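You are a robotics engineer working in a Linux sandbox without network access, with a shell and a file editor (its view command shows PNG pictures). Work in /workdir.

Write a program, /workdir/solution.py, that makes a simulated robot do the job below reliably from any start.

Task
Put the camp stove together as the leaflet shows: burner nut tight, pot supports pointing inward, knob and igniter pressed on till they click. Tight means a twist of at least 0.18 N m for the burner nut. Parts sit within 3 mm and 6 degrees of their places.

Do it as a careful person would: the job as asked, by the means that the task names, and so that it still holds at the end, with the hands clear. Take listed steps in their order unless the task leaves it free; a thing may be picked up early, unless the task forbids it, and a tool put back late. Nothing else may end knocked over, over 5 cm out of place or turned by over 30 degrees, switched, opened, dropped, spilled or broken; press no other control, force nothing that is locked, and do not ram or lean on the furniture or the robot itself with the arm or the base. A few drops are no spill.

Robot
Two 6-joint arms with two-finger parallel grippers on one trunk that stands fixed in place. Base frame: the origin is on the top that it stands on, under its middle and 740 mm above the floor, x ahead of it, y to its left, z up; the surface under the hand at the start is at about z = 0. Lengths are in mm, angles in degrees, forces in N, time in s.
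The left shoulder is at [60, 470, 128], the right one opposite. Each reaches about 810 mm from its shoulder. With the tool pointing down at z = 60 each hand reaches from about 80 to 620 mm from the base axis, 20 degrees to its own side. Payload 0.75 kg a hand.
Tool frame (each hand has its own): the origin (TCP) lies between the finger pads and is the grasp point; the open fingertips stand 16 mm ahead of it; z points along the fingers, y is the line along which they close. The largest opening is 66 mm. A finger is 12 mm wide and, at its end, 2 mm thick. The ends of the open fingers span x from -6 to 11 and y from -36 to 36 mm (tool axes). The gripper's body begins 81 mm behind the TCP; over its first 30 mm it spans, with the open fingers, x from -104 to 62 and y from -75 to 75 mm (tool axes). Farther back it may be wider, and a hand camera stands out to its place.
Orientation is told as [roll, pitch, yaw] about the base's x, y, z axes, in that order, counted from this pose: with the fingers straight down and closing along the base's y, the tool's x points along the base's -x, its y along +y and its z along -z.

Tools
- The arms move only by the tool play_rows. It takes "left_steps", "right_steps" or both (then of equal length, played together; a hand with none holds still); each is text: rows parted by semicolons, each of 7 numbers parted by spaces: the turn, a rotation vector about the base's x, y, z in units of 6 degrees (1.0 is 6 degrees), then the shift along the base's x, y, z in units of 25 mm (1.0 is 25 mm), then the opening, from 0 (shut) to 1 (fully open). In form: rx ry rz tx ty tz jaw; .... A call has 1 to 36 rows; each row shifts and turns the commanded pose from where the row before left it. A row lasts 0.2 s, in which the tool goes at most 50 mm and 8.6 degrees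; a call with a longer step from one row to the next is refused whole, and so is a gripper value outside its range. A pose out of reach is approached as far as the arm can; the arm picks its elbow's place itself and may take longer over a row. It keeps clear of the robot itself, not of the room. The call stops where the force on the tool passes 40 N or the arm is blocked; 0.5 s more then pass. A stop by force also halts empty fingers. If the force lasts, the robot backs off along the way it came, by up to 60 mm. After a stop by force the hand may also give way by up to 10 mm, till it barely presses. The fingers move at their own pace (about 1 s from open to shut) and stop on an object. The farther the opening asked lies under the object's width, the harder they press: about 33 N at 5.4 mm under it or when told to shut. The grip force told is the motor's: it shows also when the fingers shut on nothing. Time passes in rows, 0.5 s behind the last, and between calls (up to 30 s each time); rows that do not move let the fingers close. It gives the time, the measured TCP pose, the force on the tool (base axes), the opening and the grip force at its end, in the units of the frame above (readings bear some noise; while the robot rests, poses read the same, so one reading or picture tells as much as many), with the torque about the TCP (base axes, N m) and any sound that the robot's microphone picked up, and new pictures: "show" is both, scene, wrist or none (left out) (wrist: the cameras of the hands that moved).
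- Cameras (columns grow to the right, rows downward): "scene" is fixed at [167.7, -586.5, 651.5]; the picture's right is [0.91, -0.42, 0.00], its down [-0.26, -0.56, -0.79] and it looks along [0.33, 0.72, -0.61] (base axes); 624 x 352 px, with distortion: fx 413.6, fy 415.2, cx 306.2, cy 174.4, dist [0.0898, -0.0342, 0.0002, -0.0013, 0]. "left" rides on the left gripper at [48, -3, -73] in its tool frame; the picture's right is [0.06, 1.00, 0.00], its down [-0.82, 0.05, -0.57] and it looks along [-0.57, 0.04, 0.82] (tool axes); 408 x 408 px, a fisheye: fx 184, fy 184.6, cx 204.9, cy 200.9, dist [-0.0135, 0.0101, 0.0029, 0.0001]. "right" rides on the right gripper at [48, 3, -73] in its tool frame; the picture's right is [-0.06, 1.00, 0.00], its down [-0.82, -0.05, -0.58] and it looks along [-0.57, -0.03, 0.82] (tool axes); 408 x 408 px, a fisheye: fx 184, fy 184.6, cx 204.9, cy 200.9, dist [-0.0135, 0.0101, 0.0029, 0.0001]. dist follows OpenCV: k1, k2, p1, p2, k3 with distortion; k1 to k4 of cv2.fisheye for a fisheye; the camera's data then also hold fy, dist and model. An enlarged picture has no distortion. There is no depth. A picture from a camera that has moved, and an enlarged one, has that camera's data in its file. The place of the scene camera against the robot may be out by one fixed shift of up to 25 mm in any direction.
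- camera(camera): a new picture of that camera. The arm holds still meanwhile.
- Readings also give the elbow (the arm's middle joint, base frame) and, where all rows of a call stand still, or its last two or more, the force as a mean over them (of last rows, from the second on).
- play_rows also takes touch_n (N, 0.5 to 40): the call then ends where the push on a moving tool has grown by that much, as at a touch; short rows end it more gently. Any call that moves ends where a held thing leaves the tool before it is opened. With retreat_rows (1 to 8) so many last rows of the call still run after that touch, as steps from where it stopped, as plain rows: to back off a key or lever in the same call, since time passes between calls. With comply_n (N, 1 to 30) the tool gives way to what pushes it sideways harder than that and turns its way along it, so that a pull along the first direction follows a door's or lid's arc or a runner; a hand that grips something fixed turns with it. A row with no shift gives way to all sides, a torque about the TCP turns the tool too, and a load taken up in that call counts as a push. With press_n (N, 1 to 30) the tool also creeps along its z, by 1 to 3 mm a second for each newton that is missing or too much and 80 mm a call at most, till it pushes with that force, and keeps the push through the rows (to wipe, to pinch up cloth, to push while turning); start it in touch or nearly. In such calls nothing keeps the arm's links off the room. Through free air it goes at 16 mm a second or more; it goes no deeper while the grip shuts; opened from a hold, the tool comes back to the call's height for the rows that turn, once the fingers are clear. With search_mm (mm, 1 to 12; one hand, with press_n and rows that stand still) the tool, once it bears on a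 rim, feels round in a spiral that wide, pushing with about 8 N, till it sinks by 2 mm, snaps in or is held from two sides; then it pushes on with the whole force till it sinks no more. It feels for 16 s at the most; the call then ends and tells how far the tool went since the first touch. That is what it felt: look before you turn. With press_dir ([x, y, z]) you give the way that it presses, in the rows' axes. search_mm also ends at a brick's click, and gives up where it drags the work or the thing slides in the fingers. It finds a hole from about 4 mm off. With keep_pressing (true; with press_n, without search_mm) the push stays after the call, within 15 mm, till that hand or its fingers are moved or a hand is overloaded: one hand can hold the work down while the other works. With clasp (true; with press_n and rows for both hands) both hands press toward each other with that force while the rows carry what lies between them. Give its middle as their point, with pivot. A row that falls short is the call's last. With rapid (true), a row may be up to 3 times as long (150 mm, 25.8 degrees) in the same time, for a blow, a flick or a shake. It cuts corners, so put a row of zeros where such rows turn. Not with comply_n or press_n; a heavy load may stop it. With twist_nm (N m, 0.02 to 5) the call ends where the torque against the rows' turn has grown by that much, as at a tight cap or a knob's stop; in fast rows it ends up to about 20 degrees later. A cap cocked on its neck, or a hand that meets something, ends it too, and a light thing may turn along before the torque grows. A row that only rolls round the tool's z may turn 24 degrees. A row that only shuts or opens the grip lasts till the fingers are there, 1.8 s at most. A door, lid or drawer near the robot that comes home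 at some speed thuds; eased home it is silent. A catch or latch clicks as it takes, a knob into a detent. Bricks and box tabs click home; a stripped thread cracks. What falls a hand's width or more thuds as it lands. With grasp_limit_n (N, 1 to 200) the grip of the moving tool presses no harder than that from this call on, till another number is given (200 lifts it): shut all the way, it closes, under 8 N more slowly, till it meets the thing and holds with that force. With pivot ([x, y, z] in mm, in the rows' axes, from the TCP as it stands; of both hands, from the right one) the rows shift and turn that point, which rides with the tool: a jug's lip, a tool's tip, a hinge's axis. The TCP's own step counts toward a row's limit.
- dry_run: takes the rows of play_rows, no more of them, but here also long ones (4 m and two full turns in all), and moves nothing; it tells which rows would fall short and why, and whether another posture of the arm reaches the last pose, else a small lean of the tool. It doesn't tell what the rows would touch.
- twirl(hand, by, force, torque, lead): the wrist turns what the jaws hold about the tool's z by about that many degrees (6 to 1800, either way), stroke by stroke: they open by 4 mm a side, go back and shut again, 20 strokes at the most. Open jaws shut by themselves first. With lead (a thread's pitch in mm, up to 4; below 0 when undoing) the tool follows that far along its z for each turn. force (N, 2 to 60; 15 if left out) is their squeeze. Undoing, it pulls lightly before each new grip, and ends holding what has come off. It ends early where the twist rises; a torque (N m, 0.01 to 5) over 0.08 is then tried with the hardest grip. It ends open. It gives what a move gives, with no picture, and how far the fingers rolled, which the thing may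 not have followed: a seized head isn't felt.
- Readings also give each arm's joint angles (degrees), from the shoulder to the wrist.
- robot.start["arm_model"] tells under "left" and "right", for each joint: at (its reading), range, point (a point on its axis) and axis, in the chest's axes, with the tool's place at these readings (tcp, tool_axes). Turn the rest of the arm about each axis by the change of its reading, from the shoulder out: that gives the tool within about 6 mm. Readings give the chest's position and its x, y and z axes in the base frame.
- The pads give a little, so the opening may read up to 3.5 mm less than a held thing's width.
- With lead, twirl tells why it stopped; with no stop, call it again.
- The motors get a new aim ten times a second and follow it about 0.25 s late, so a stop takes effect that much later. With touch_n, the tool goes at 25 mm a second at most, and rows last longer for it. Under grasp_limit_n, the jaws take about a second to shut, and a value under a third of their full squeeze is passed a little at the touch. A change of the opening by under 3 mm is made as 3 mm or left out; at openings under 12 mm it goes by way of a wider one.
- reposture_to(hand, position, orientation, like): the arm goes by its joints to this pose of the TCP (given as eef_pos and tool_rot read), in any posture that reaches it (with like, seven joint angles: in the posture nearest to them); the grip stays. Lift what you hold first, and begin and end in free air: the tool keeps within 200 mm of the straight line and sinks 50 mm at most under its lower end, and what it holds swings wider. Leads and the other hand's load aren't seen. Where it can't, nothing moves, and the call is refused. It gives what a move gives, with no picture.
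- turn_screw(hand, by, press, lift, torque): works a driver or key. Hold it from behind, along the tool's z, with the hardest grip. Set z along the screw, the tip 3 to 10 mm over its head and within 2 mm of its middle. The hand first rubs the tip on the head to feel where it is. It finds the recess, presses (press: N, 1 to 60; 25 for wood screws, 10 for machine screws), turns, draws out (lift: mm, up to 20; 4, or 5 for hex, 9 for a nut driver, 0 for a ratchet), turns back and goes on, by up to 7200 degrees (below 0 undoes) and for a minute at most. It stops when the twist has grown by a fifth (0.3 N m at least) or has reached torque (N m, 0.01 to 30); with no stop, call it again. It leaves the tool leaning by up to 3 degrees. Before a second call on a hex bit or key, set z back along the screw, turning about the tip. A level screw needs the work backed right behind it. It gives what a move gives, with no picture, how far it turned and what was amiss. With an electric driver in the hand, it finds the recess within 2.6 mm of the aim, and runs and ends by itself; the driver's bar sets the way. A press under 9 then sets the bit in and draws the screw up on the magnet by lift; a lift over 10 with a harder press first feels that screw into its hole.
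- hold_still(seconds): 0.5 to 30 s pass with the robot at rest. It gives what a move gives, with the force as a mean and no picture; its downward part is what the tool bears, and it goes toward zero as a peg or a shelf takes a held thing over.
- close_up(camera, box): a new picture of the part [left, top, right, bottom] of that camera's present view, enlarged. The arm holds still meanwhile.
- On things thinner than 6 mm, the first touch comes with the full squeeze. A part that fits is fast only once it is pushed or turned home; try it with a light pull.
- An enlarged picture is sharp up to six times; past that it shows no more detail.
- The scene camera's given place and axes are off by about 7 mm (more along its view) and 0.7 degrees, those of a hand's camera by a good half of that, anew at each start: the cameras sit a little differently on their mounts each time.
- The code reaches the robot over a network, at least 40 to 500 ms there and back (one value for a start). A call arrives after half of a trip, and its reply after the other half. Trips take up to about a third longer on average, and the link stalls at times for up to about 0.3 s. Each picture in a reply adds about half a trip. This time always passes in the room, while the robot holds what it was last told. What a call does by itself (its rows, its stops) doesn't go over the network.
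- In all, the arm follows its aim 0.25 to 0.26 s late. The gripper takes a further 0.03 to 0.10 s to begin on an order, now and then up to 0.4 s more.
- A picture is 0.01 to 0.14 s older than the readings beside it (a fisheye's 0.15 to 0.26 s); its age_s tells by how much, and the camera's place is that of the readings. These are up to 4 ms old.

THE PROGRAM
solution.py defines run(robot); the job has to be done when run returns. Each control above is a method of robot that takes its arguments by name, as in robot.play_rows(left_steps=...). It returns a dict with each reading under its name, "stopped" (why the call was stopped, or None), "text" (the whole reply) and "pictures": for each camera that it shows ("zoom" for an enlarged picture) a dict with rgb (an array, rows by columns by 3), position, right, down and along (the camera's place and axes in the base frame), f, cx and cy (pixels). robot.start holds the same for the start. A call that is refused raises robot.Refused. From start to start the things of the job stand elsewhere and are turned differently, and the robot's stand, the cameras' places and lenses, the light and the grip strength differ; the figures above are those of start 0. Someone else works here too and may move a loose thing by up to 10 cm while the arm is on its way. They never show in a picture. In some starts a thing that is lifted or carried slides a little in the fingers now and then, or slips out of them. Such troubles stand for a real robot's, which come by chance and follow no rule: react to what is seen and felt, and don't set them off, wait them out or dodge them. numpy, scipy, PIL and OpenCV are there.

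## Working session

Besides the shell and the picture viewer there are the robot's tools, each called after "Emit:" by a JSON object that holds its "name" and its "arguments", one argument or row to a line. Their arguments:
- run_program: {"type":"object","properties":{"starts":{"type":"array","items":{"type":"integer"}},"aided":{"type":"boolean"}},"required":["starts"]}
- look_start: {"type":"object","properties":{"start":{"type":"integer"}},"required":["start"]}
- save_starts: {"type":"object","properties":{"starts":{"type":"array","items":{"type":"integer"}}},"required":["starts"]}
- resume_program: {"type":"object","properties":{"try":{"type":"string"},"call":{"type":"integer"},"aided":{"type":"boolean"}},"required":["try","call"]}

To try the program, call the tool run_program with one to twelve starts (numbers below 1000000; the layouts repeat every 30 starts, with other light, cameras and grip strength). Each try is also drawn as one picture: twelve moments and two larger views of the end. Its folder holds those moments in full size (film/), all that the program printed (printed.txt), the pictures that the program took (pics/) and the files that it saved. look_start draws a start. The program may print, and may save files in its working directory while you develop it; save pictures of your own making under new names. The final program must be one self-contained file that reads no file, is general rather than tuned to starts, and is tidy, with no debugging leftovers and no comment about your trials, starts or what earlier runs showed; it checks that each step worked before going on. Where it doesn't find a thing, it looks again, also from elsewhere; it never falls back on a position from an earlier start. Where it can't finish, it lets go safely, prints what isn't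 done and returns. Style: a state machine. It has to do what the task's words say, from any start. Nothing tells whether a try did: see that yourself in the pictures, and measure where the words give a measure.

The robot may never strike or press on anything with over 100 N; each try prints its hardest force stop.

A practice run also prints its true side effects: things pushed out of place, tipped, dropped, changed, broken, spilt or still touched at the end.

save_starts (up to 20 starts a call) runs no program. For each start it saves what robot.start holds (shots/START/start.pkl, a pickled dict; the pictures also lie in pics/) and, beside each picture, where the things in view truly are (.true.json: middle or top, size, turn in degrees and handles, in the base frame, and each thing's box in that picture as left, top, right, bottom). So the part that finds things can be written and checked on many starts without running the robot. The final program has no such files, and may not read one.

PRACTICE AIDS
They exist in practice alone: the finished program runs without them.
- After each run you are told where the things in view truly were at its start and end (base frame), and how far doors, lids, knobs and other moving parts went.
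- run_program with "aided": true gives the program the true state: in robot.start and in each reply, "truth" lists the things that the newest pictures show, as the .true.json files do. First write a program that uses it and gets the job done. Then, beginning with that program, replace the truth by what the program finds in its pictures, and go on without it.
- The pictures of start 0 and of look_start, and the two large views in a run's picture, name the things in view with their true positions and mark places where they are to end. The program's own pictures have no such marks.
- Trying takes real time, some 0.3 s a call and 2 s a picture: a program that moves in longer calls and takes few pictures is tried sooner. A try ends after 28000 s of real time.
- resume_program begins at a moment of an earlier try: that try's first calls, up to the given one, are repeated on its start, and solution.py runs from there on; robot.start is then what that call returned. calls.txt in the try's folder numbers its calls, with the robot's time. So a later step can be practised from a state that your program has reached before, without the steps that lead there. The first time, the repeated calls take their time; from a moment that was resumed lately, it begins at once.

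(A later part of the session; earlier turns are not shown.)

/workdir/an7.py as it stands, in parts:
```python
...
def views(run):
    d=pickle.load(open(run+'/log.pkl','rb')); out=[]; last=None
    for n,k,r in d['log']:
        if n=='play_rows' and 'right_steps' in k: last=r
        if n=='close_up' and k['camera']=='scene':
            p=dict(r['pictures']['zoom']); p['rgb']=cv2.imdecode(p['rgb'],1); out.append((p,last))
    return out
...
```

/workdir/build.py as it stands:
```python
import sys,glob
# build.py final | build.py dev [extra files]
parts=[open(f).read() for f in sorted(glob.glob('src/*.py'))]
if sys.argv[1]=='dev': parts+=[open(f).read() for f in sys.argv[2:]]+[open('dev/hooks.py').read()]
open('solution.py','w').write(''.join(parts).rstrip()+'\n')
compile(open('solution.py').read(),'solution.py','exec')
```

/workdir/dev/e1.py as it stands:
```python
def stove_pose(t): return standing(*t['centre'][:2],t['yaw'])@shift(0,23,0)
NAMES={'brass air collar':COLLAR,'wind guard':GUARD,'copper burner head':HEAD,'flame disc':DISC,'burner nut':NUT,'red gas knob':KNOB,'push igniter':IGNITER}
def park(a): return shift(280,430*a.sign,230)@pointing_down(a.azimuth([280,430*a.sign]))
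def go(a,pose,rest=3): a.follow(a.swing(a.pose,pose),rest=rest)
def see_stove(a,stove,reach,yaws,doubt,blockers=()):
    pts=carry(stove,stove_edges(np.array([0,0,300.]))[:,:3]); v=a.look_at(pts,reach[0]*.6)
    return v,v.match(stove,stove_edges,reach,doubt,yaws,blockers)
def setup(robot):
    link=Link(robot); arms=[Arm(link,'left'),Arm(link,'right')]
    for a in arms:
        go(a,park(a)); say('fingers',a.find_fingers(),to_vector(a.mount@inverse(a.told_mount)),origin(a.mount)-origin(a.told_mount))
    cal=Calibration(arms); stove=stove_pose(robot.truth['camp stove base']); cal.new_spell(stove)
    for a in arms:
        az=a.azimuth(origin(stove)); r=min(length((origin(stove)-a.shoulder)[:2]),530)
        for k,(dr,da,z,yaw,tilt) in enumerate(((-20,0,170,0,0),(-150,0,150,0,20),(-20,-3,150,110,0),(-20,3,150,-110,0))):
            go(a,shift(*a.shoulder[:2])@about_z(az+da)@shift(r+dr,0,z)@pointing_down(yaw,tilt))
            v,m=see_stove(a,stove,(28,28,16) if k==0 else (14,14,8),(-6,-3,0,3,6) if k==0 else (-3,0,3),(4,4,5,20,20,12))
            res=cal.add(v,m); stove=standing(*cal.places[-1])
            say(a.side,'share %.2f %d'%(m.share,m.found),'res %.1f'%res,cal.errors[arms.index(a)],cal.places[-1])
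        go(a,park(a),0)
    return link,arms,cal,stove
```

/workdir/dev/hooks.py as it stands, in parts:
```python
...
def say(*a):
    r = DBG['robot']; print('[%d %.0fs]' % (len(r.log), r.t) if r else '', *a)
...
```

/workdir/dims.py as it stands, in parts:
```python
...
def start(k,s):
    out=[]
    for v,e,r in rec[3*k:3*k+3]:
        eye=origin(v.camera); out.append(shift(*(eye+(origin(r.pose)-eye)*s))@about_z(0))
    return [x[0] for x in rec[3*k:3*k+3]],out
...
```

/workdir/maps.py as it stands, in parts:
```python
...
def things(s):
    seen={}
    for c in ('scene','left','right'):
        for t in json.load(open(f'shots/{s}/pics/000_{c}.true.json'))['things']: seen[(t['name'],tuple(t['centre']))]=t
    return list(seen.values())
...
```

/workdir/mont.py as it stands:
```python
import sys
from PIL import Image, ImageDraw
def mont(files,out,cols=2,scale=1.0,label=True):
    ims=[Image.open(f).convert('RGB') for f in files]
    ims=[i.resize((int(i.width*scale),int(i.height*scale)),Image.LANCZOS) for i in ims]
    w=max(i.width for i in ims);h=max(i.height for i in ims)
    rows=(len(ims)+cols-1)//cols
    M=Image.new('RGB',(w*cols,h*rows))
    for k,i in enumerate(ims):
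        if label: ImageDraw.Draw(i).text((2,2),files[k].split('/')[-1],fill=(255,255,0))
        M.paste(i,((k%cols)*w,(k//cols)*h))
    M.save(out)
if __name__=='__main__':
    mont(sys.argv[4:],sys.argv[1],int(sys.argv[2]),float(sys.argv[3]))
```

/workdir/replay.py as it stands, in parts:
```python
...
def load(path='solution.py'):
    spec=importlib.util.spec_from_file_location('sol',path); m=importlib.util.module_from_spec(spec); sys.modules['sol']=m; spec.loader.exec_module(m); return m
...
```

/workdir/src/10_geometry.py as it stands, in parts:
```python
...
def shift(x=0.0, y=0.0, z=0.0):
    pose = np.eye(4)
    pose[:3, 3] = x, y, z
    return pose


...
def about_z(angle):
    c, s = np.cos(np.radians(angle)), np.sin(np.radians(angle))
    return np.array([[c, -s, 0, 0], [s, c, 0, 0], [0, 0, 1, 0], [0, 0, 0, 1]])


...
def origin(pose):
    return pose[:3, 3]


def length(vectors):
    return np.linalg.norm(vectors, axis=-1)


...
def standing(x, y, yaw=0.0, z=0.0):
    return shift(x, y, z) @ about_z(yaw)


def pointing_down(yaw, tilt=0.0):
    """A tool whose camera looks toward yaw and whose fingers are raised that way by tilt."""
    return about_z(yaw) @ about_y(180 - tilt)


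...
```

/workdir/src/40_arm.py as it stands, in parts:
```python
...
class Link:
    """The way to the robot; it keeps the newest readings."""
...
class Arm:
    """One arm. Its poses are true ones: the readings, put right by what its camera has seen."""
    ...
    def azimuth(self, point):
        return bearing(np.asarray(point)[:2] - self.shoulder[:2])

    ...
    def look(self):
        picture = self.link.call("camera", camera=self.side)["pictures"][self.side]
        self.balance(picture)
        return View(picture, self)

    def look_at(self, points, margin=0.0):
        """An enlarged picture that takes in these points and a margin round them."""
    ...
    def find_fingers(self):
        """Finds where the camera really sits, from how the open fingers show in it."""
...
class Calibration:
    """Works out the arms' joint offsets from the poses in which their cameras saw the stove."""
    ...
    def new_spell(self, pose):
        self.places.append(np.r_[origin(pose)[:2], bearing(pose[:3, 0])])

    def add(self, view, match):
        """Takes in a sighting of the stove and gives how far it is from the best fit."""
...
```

View /workdir/t/m.png

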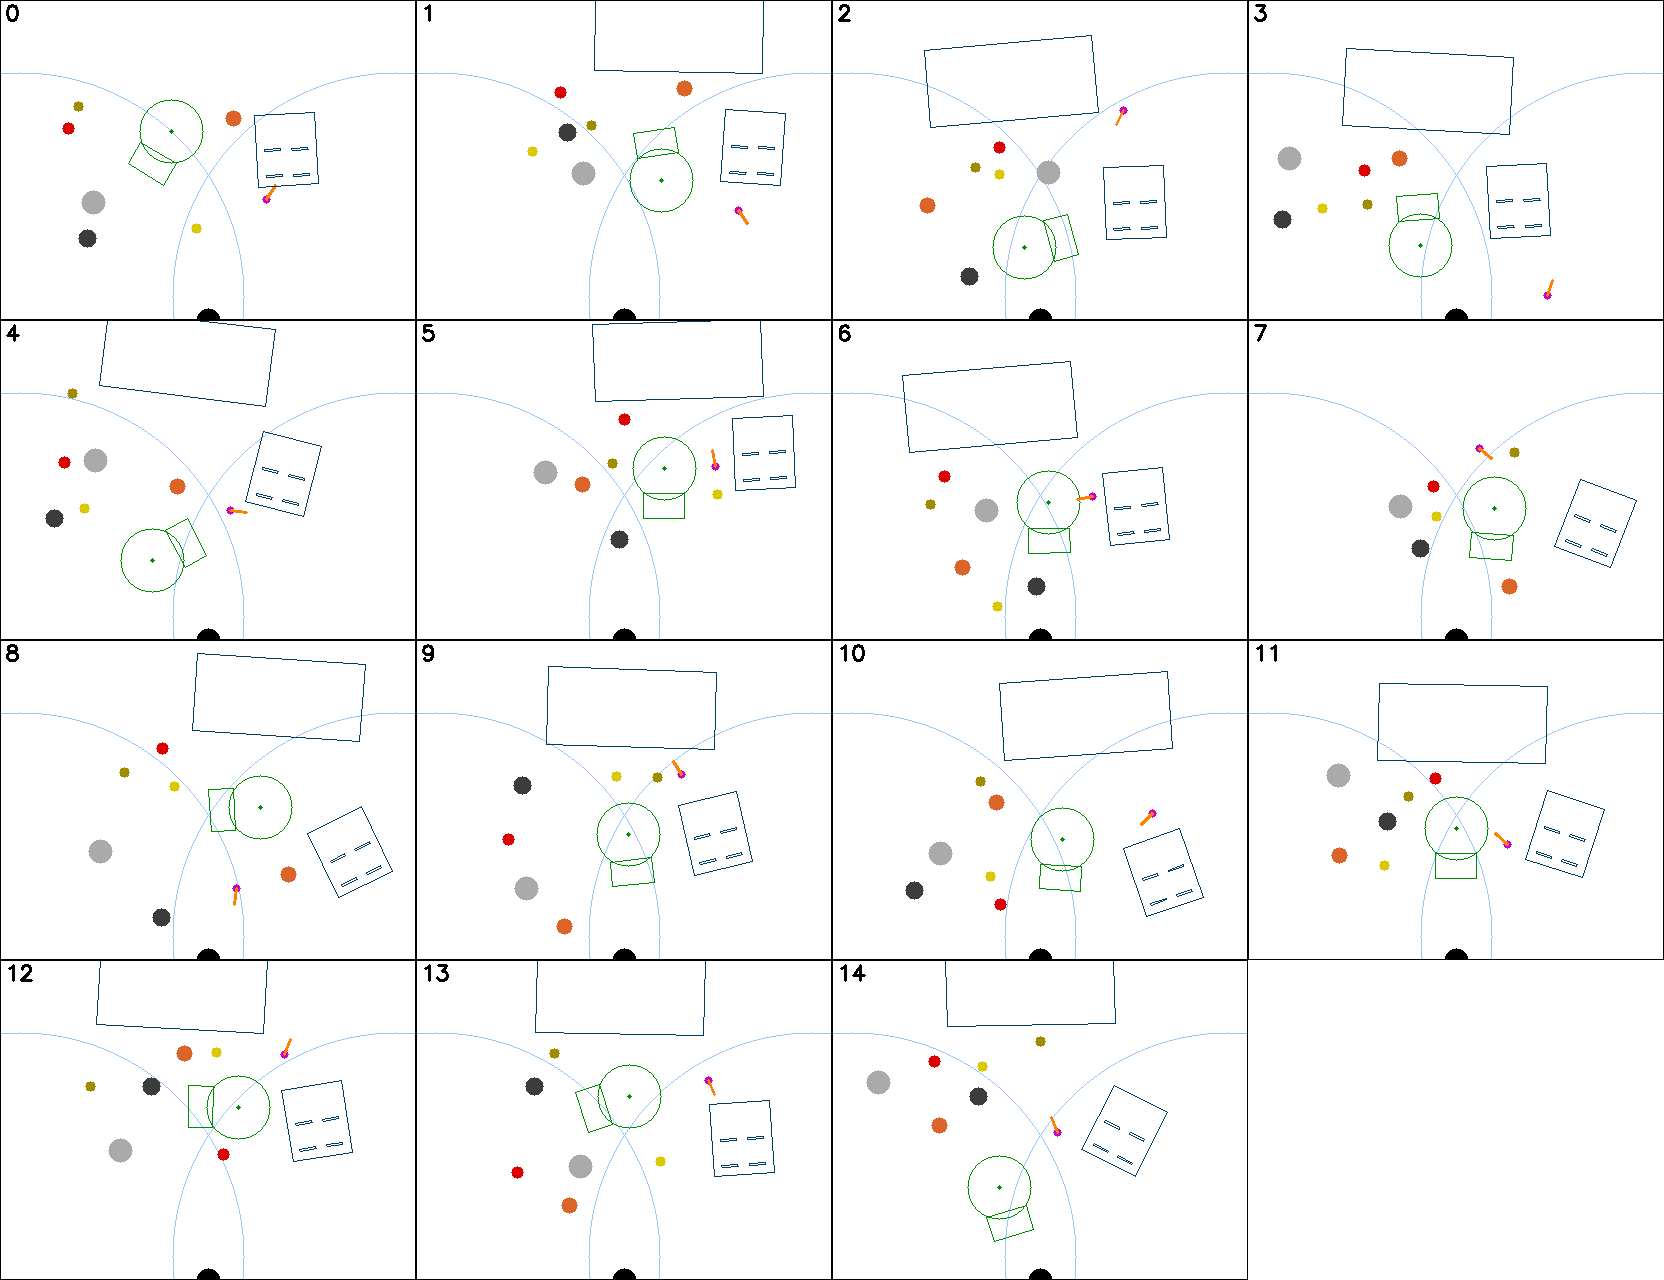

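View /workdir/start0/pics/000_scene.png

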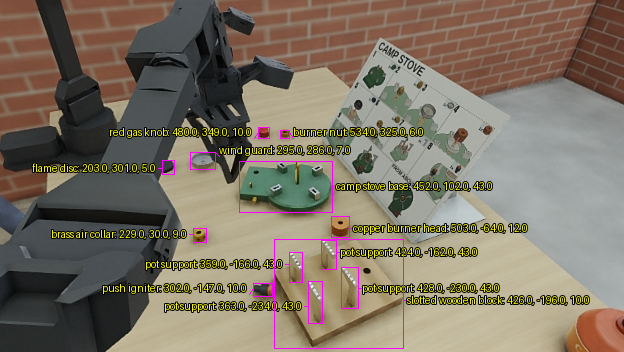

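```bash
cd /workdir && python3 -c "
import pickle
s=pickle.load(open('shots/0/start.pkl','rb'));print(s['arm_model']['right']); print(s['text'])
" ; python3 mont.py t/a.png 3 1.3 shots/3/pics/000_left.png shots/3/pics/000_right.png shots/6/pics/000_left.png shots/6/pics/000_right.png shots/13/pics/000_left.png shots/13/pics/000_right.png; python3 - <<'E'
import sys; sys.path.insert(0,'.')
from maps import things
for s in range(15):
    print(s,[(t['name'][:12],t['centre'],t['size'],t['yaw']) for t in things(s) if 'leaf' in t['name'] or 'gas c' in t['name'] or 'block' in t['name']])
E
```

```text
{'at': [60.18, 13.93, 0.0, 62.75, 0.13, 104.19, 59.89], 'range': [[-175.0, 175.0], [-104.0, 70.0], [0.0, 0.0], [2.0, 178.0], [-175.0, 175.0], [-105.0, 126.0], [-175.0, 175.0]], 'point': [[60.0, -470.0, -48.0], [60.0, -470.0, 0.0], [60.0, -470.0, 0.0], [124.7, -357.2, 276.9], [221.5, -188.3, 322.9], [269.9, -103.9, 346.0], [268.9, -105.2, 241.2]], 'axis': [[0.0, 0.0, 1.0], [-0.8676, 0.4973, 0.0], [0.0, 0.0, 0.0], [-0.8676, 0.4973, 0.0], [0.4839, 0.8442, 0.2303], [-0.8678, 0.4969, 0.0022], [-0.0094, -0.0121, -0.9999]], 'slides': [False, False, False, False, False, False, False], 'tcp': [268.0, -106.3, 146.2], 'tool_axes': [[-1.0, -0.0046, 0.0087], [-0.0047, 0.9999, -0.0121], [-0.0086, -0.0121, -0.9999]]}
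time_s: 0.0
left_eef_pos: [296.7, 191.9, 258.7]
left_tool_rot: [0.6, 0.5, -0.3]
left_force: [0.0, 0.8, 0.7]
left_wrist_torque: [0.05, -0.02, 0.02]
left_width: 66.0
left_grasp_force: 0.0
left_joint angles: [49.6, 1.9, 0.0, 81.9, 0.0, 97.1, 49.3]
left_elbow: [105.0, 417.0, 426.1]
right_eef_pos: [268.1, -106.6, 274.2]
right_tool_rot: [-0.7, 0.5, 0.2]
right_force: [0.3, -0.5, 0.8]
right_wrist_torque: [-0.01, -0.01, 0.0]
right_width: 66.0
right_grasp_force: 0.0
right_joint angles: [60.2, 13.9, 0.0, 62.8, 0.1, 104.2, 59.9]
right_elbow: [124.9, -357.1, 405.1]
chest position: [0.1, -0.0, 128.1]
chest axes: [[1.0, -0.0004, 0.0], [0.0004, 1.0, 0.0], [0.0, 0.0, 1.0]]
0 [('slotted wood', [426.0, -196.0, 10.0], [150.0, 180.0, 20.0], -87.0)]
1 [('slotted wood', [431.0, -323.0, 10.0], [150.0, 180.0, 20.0], -94.0), ('leaflet', [717.0, -138.0, 133.0], [420.0, 193.0, 265.0], -91.0)]
2 [('slotted wood', [294.0, -237.0, 10.0], [150.0, 180.0, 20.0], -88.0), ('leaflet', [596.0, 72.0, 133.0], [420.0, 193.0, 265.0], -85.0)]
3 [('slotted wood', [298.0, -156.0, 10.0], [150.0, 180.0, 20.0], -87.0), ('leaflet', [571.0, 70.0, 133.0], [420.0, 193.0, 265.0], -93.0)]
4 [('slotted wood', [415.0, -189.0, 10.0], [150.0, 180.0, 20.0], -104.0), ('leaflet', [706.0, 52.0, 133.0], [420.0, 193.0, 265.0], -97.0)]
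5 [('slotted wood', [467.0, -350.0, 10.0], [150.0, 180.0, 20.0], -87.0), ('leaflet', [699.0, -135.0, 133.0], [420.0, 193.0, 265.0], -88.0)]
6 [('leaflet', [583.0, 125.0, 133.0], [420.0, 193.0, 265.0], -85.0), ('slotted wood', [334.0, -241.0, 10.0], [150.0, 180.0, 20.0], -84.0)]
7 [('slotted wood', [291.0, -349.0, 10.0], [150.0, 180.0, 20.0], -111.0)]
8 [('slotted wood', [269.0, -355.0, 10.0], [150.0, 180.0, 20.0], -64.0), ('leaflet', [656.0, -177.0, 133.0], [420.0, 193.0, 265.0], -94.0)]
9 [('slotted wood', [316.0, -229.0, 10.0], [150.0, 180.0, 20.0], -77.0), ('leaflet', [629.0, -19.0, 133.0], [420.0, 193.0, 265.0], -92.0)]
10 [('slotted wood', [218.0, -308.0, 10.0], [150.0, 180.0, 20.0], -71.0), ('leaflet', [610.0, -115.0, 133.0], [420.0, 193.0, 265.0], -86.0)]
11 [('slotted wood', [314.0, -272.0, 10.0], [150.0, 180.0, 20.0], -108.0), ('leaflet', [591.0, -16.0, 133.0], [420.0, 193.0, 265.0], -91.0)]
12 [('slotted wood', [397.0, -273.0, 10.0], [150.0, 180.0, 20.0], -81.0), ('leaflet', [724.0, 65.0, 133.0], [420.0, 193.0, 265.0], -93.0)]
13 [('slotted wood', [353.0, -294.0, 10.0], [150.0, 180.0, 20.0], -86.0), ('leaflet', [711.0, 9.0, 133.0], [420.0, 193.0, 265.0], -91.0)]
14 [('slotted wood', [372.0, -212.0, 10.0], [150.0, 180.0, 20.0], -117.0), ('leaflet', [733.0, 24.0, 133.0], [420.0, 193.0, 265.0], -89.0)]
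```

View /workdir/t/a.png

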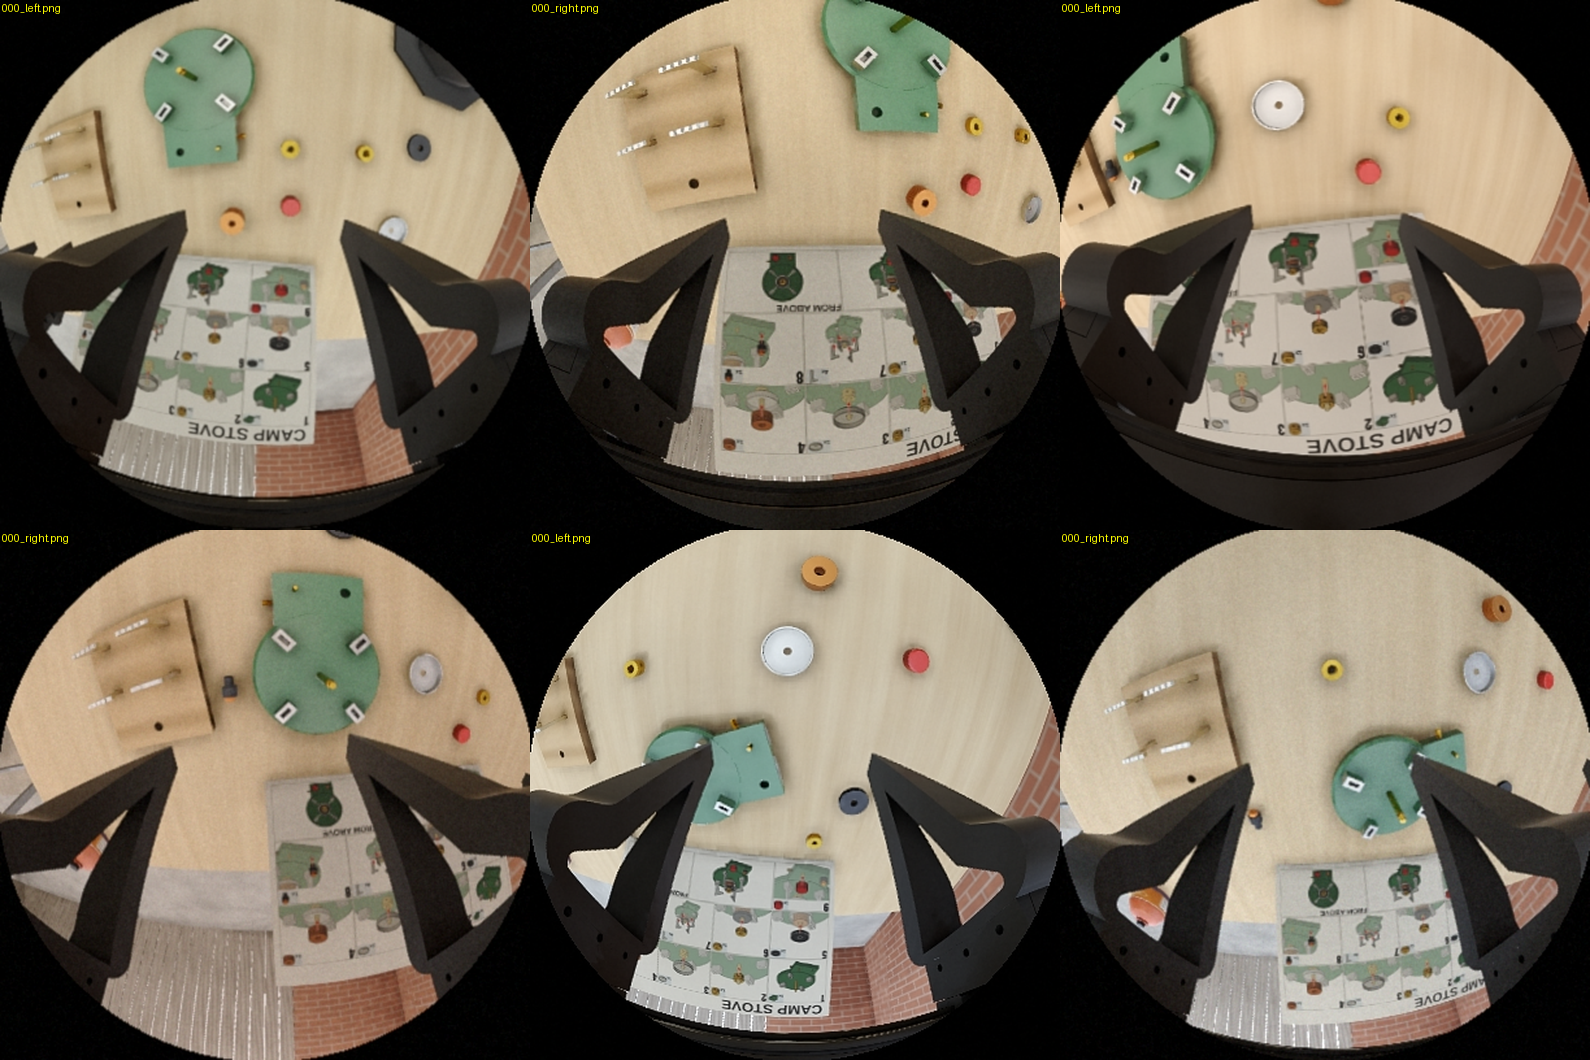

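```bash
cd /workdir && cat > dev/e7.py <<'E'
def run(robot):
    link=Link(robot); arms=[Arm(link,'left'),Arm(link,'right')]; views=[]; truth={}
    def note():
        for t in robot.truth_list: truth[(t['name'],tuple(t['centre']))]=t
    for a in arms:
        go(a,park(a)); say('fingers',a.find_fingers())
    cal=Calibration(arms); stove=stove_pose(robot.truth['camp stove base']); cal.new_spell(stove)
    for a in arms:
        for x,y,t in ((230,330,-10),(420,300,0),(400,110,0),(220,120,-10)):
            go(a,shift(x,y*a.sign,250)@pointing_down(0,t)); v=a.look(); note(); views.append((a.side,v.picture,a.wood.copy(),a.width,None))
            for th in list(robot.truth_list):
                if th['name'] in NAMES and length(np.array(th['centre'][:2])-(x,y*a.sign))<170:
                    w=a.look_at(np.array(th['centre'],float),55); views.append((a.side,w.picture,a.wood.copy(),a.width,th))
        az=a.azimuth(origin(stove)); r=min(length((origin(stove)-a.shoulder)[:2]),490)
        for k,(dr,da,z,yaw,tilt) in enumerate(((0,0,170,0,0),(-130,0,150,0,20),(0,-3,150,110,0),(0,3,150,-110,0))):
            P=shift(*a.shoulder[:2])@about_z(az+da)@shift(r+dr,0,z)@pointing_down(yaw,tilt); P[0,3]=min(P[0,3],400); go(a,P)
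            v,m=see_stove(a,stove,(28,28,16) if k==0 else (14,14,8),(-6,-3,0,3,6) if k==0 else (-3,0,3),(4,4,5,20,20,12))
            if m is None: say('none'); continue
            res=cal.add(v,m); stove=standing(*cal.places[-1])
            say(a.side,'share %.2f %d'%(m.share,m.found),'res %.1f'%res,cal.errors[arms.index(a)],cal.places[-1])
        go(a,park(a),0)
    _pickle.dump(dict(views=views,truth=list(truth.values()),stove=stove,cal=[(a.offsets,a.mount) for a in arms]),open('views.pkl','wb'))
E
python3 build.py dev dev/e1.py dev/e7.py
```

```text
(no output)
```

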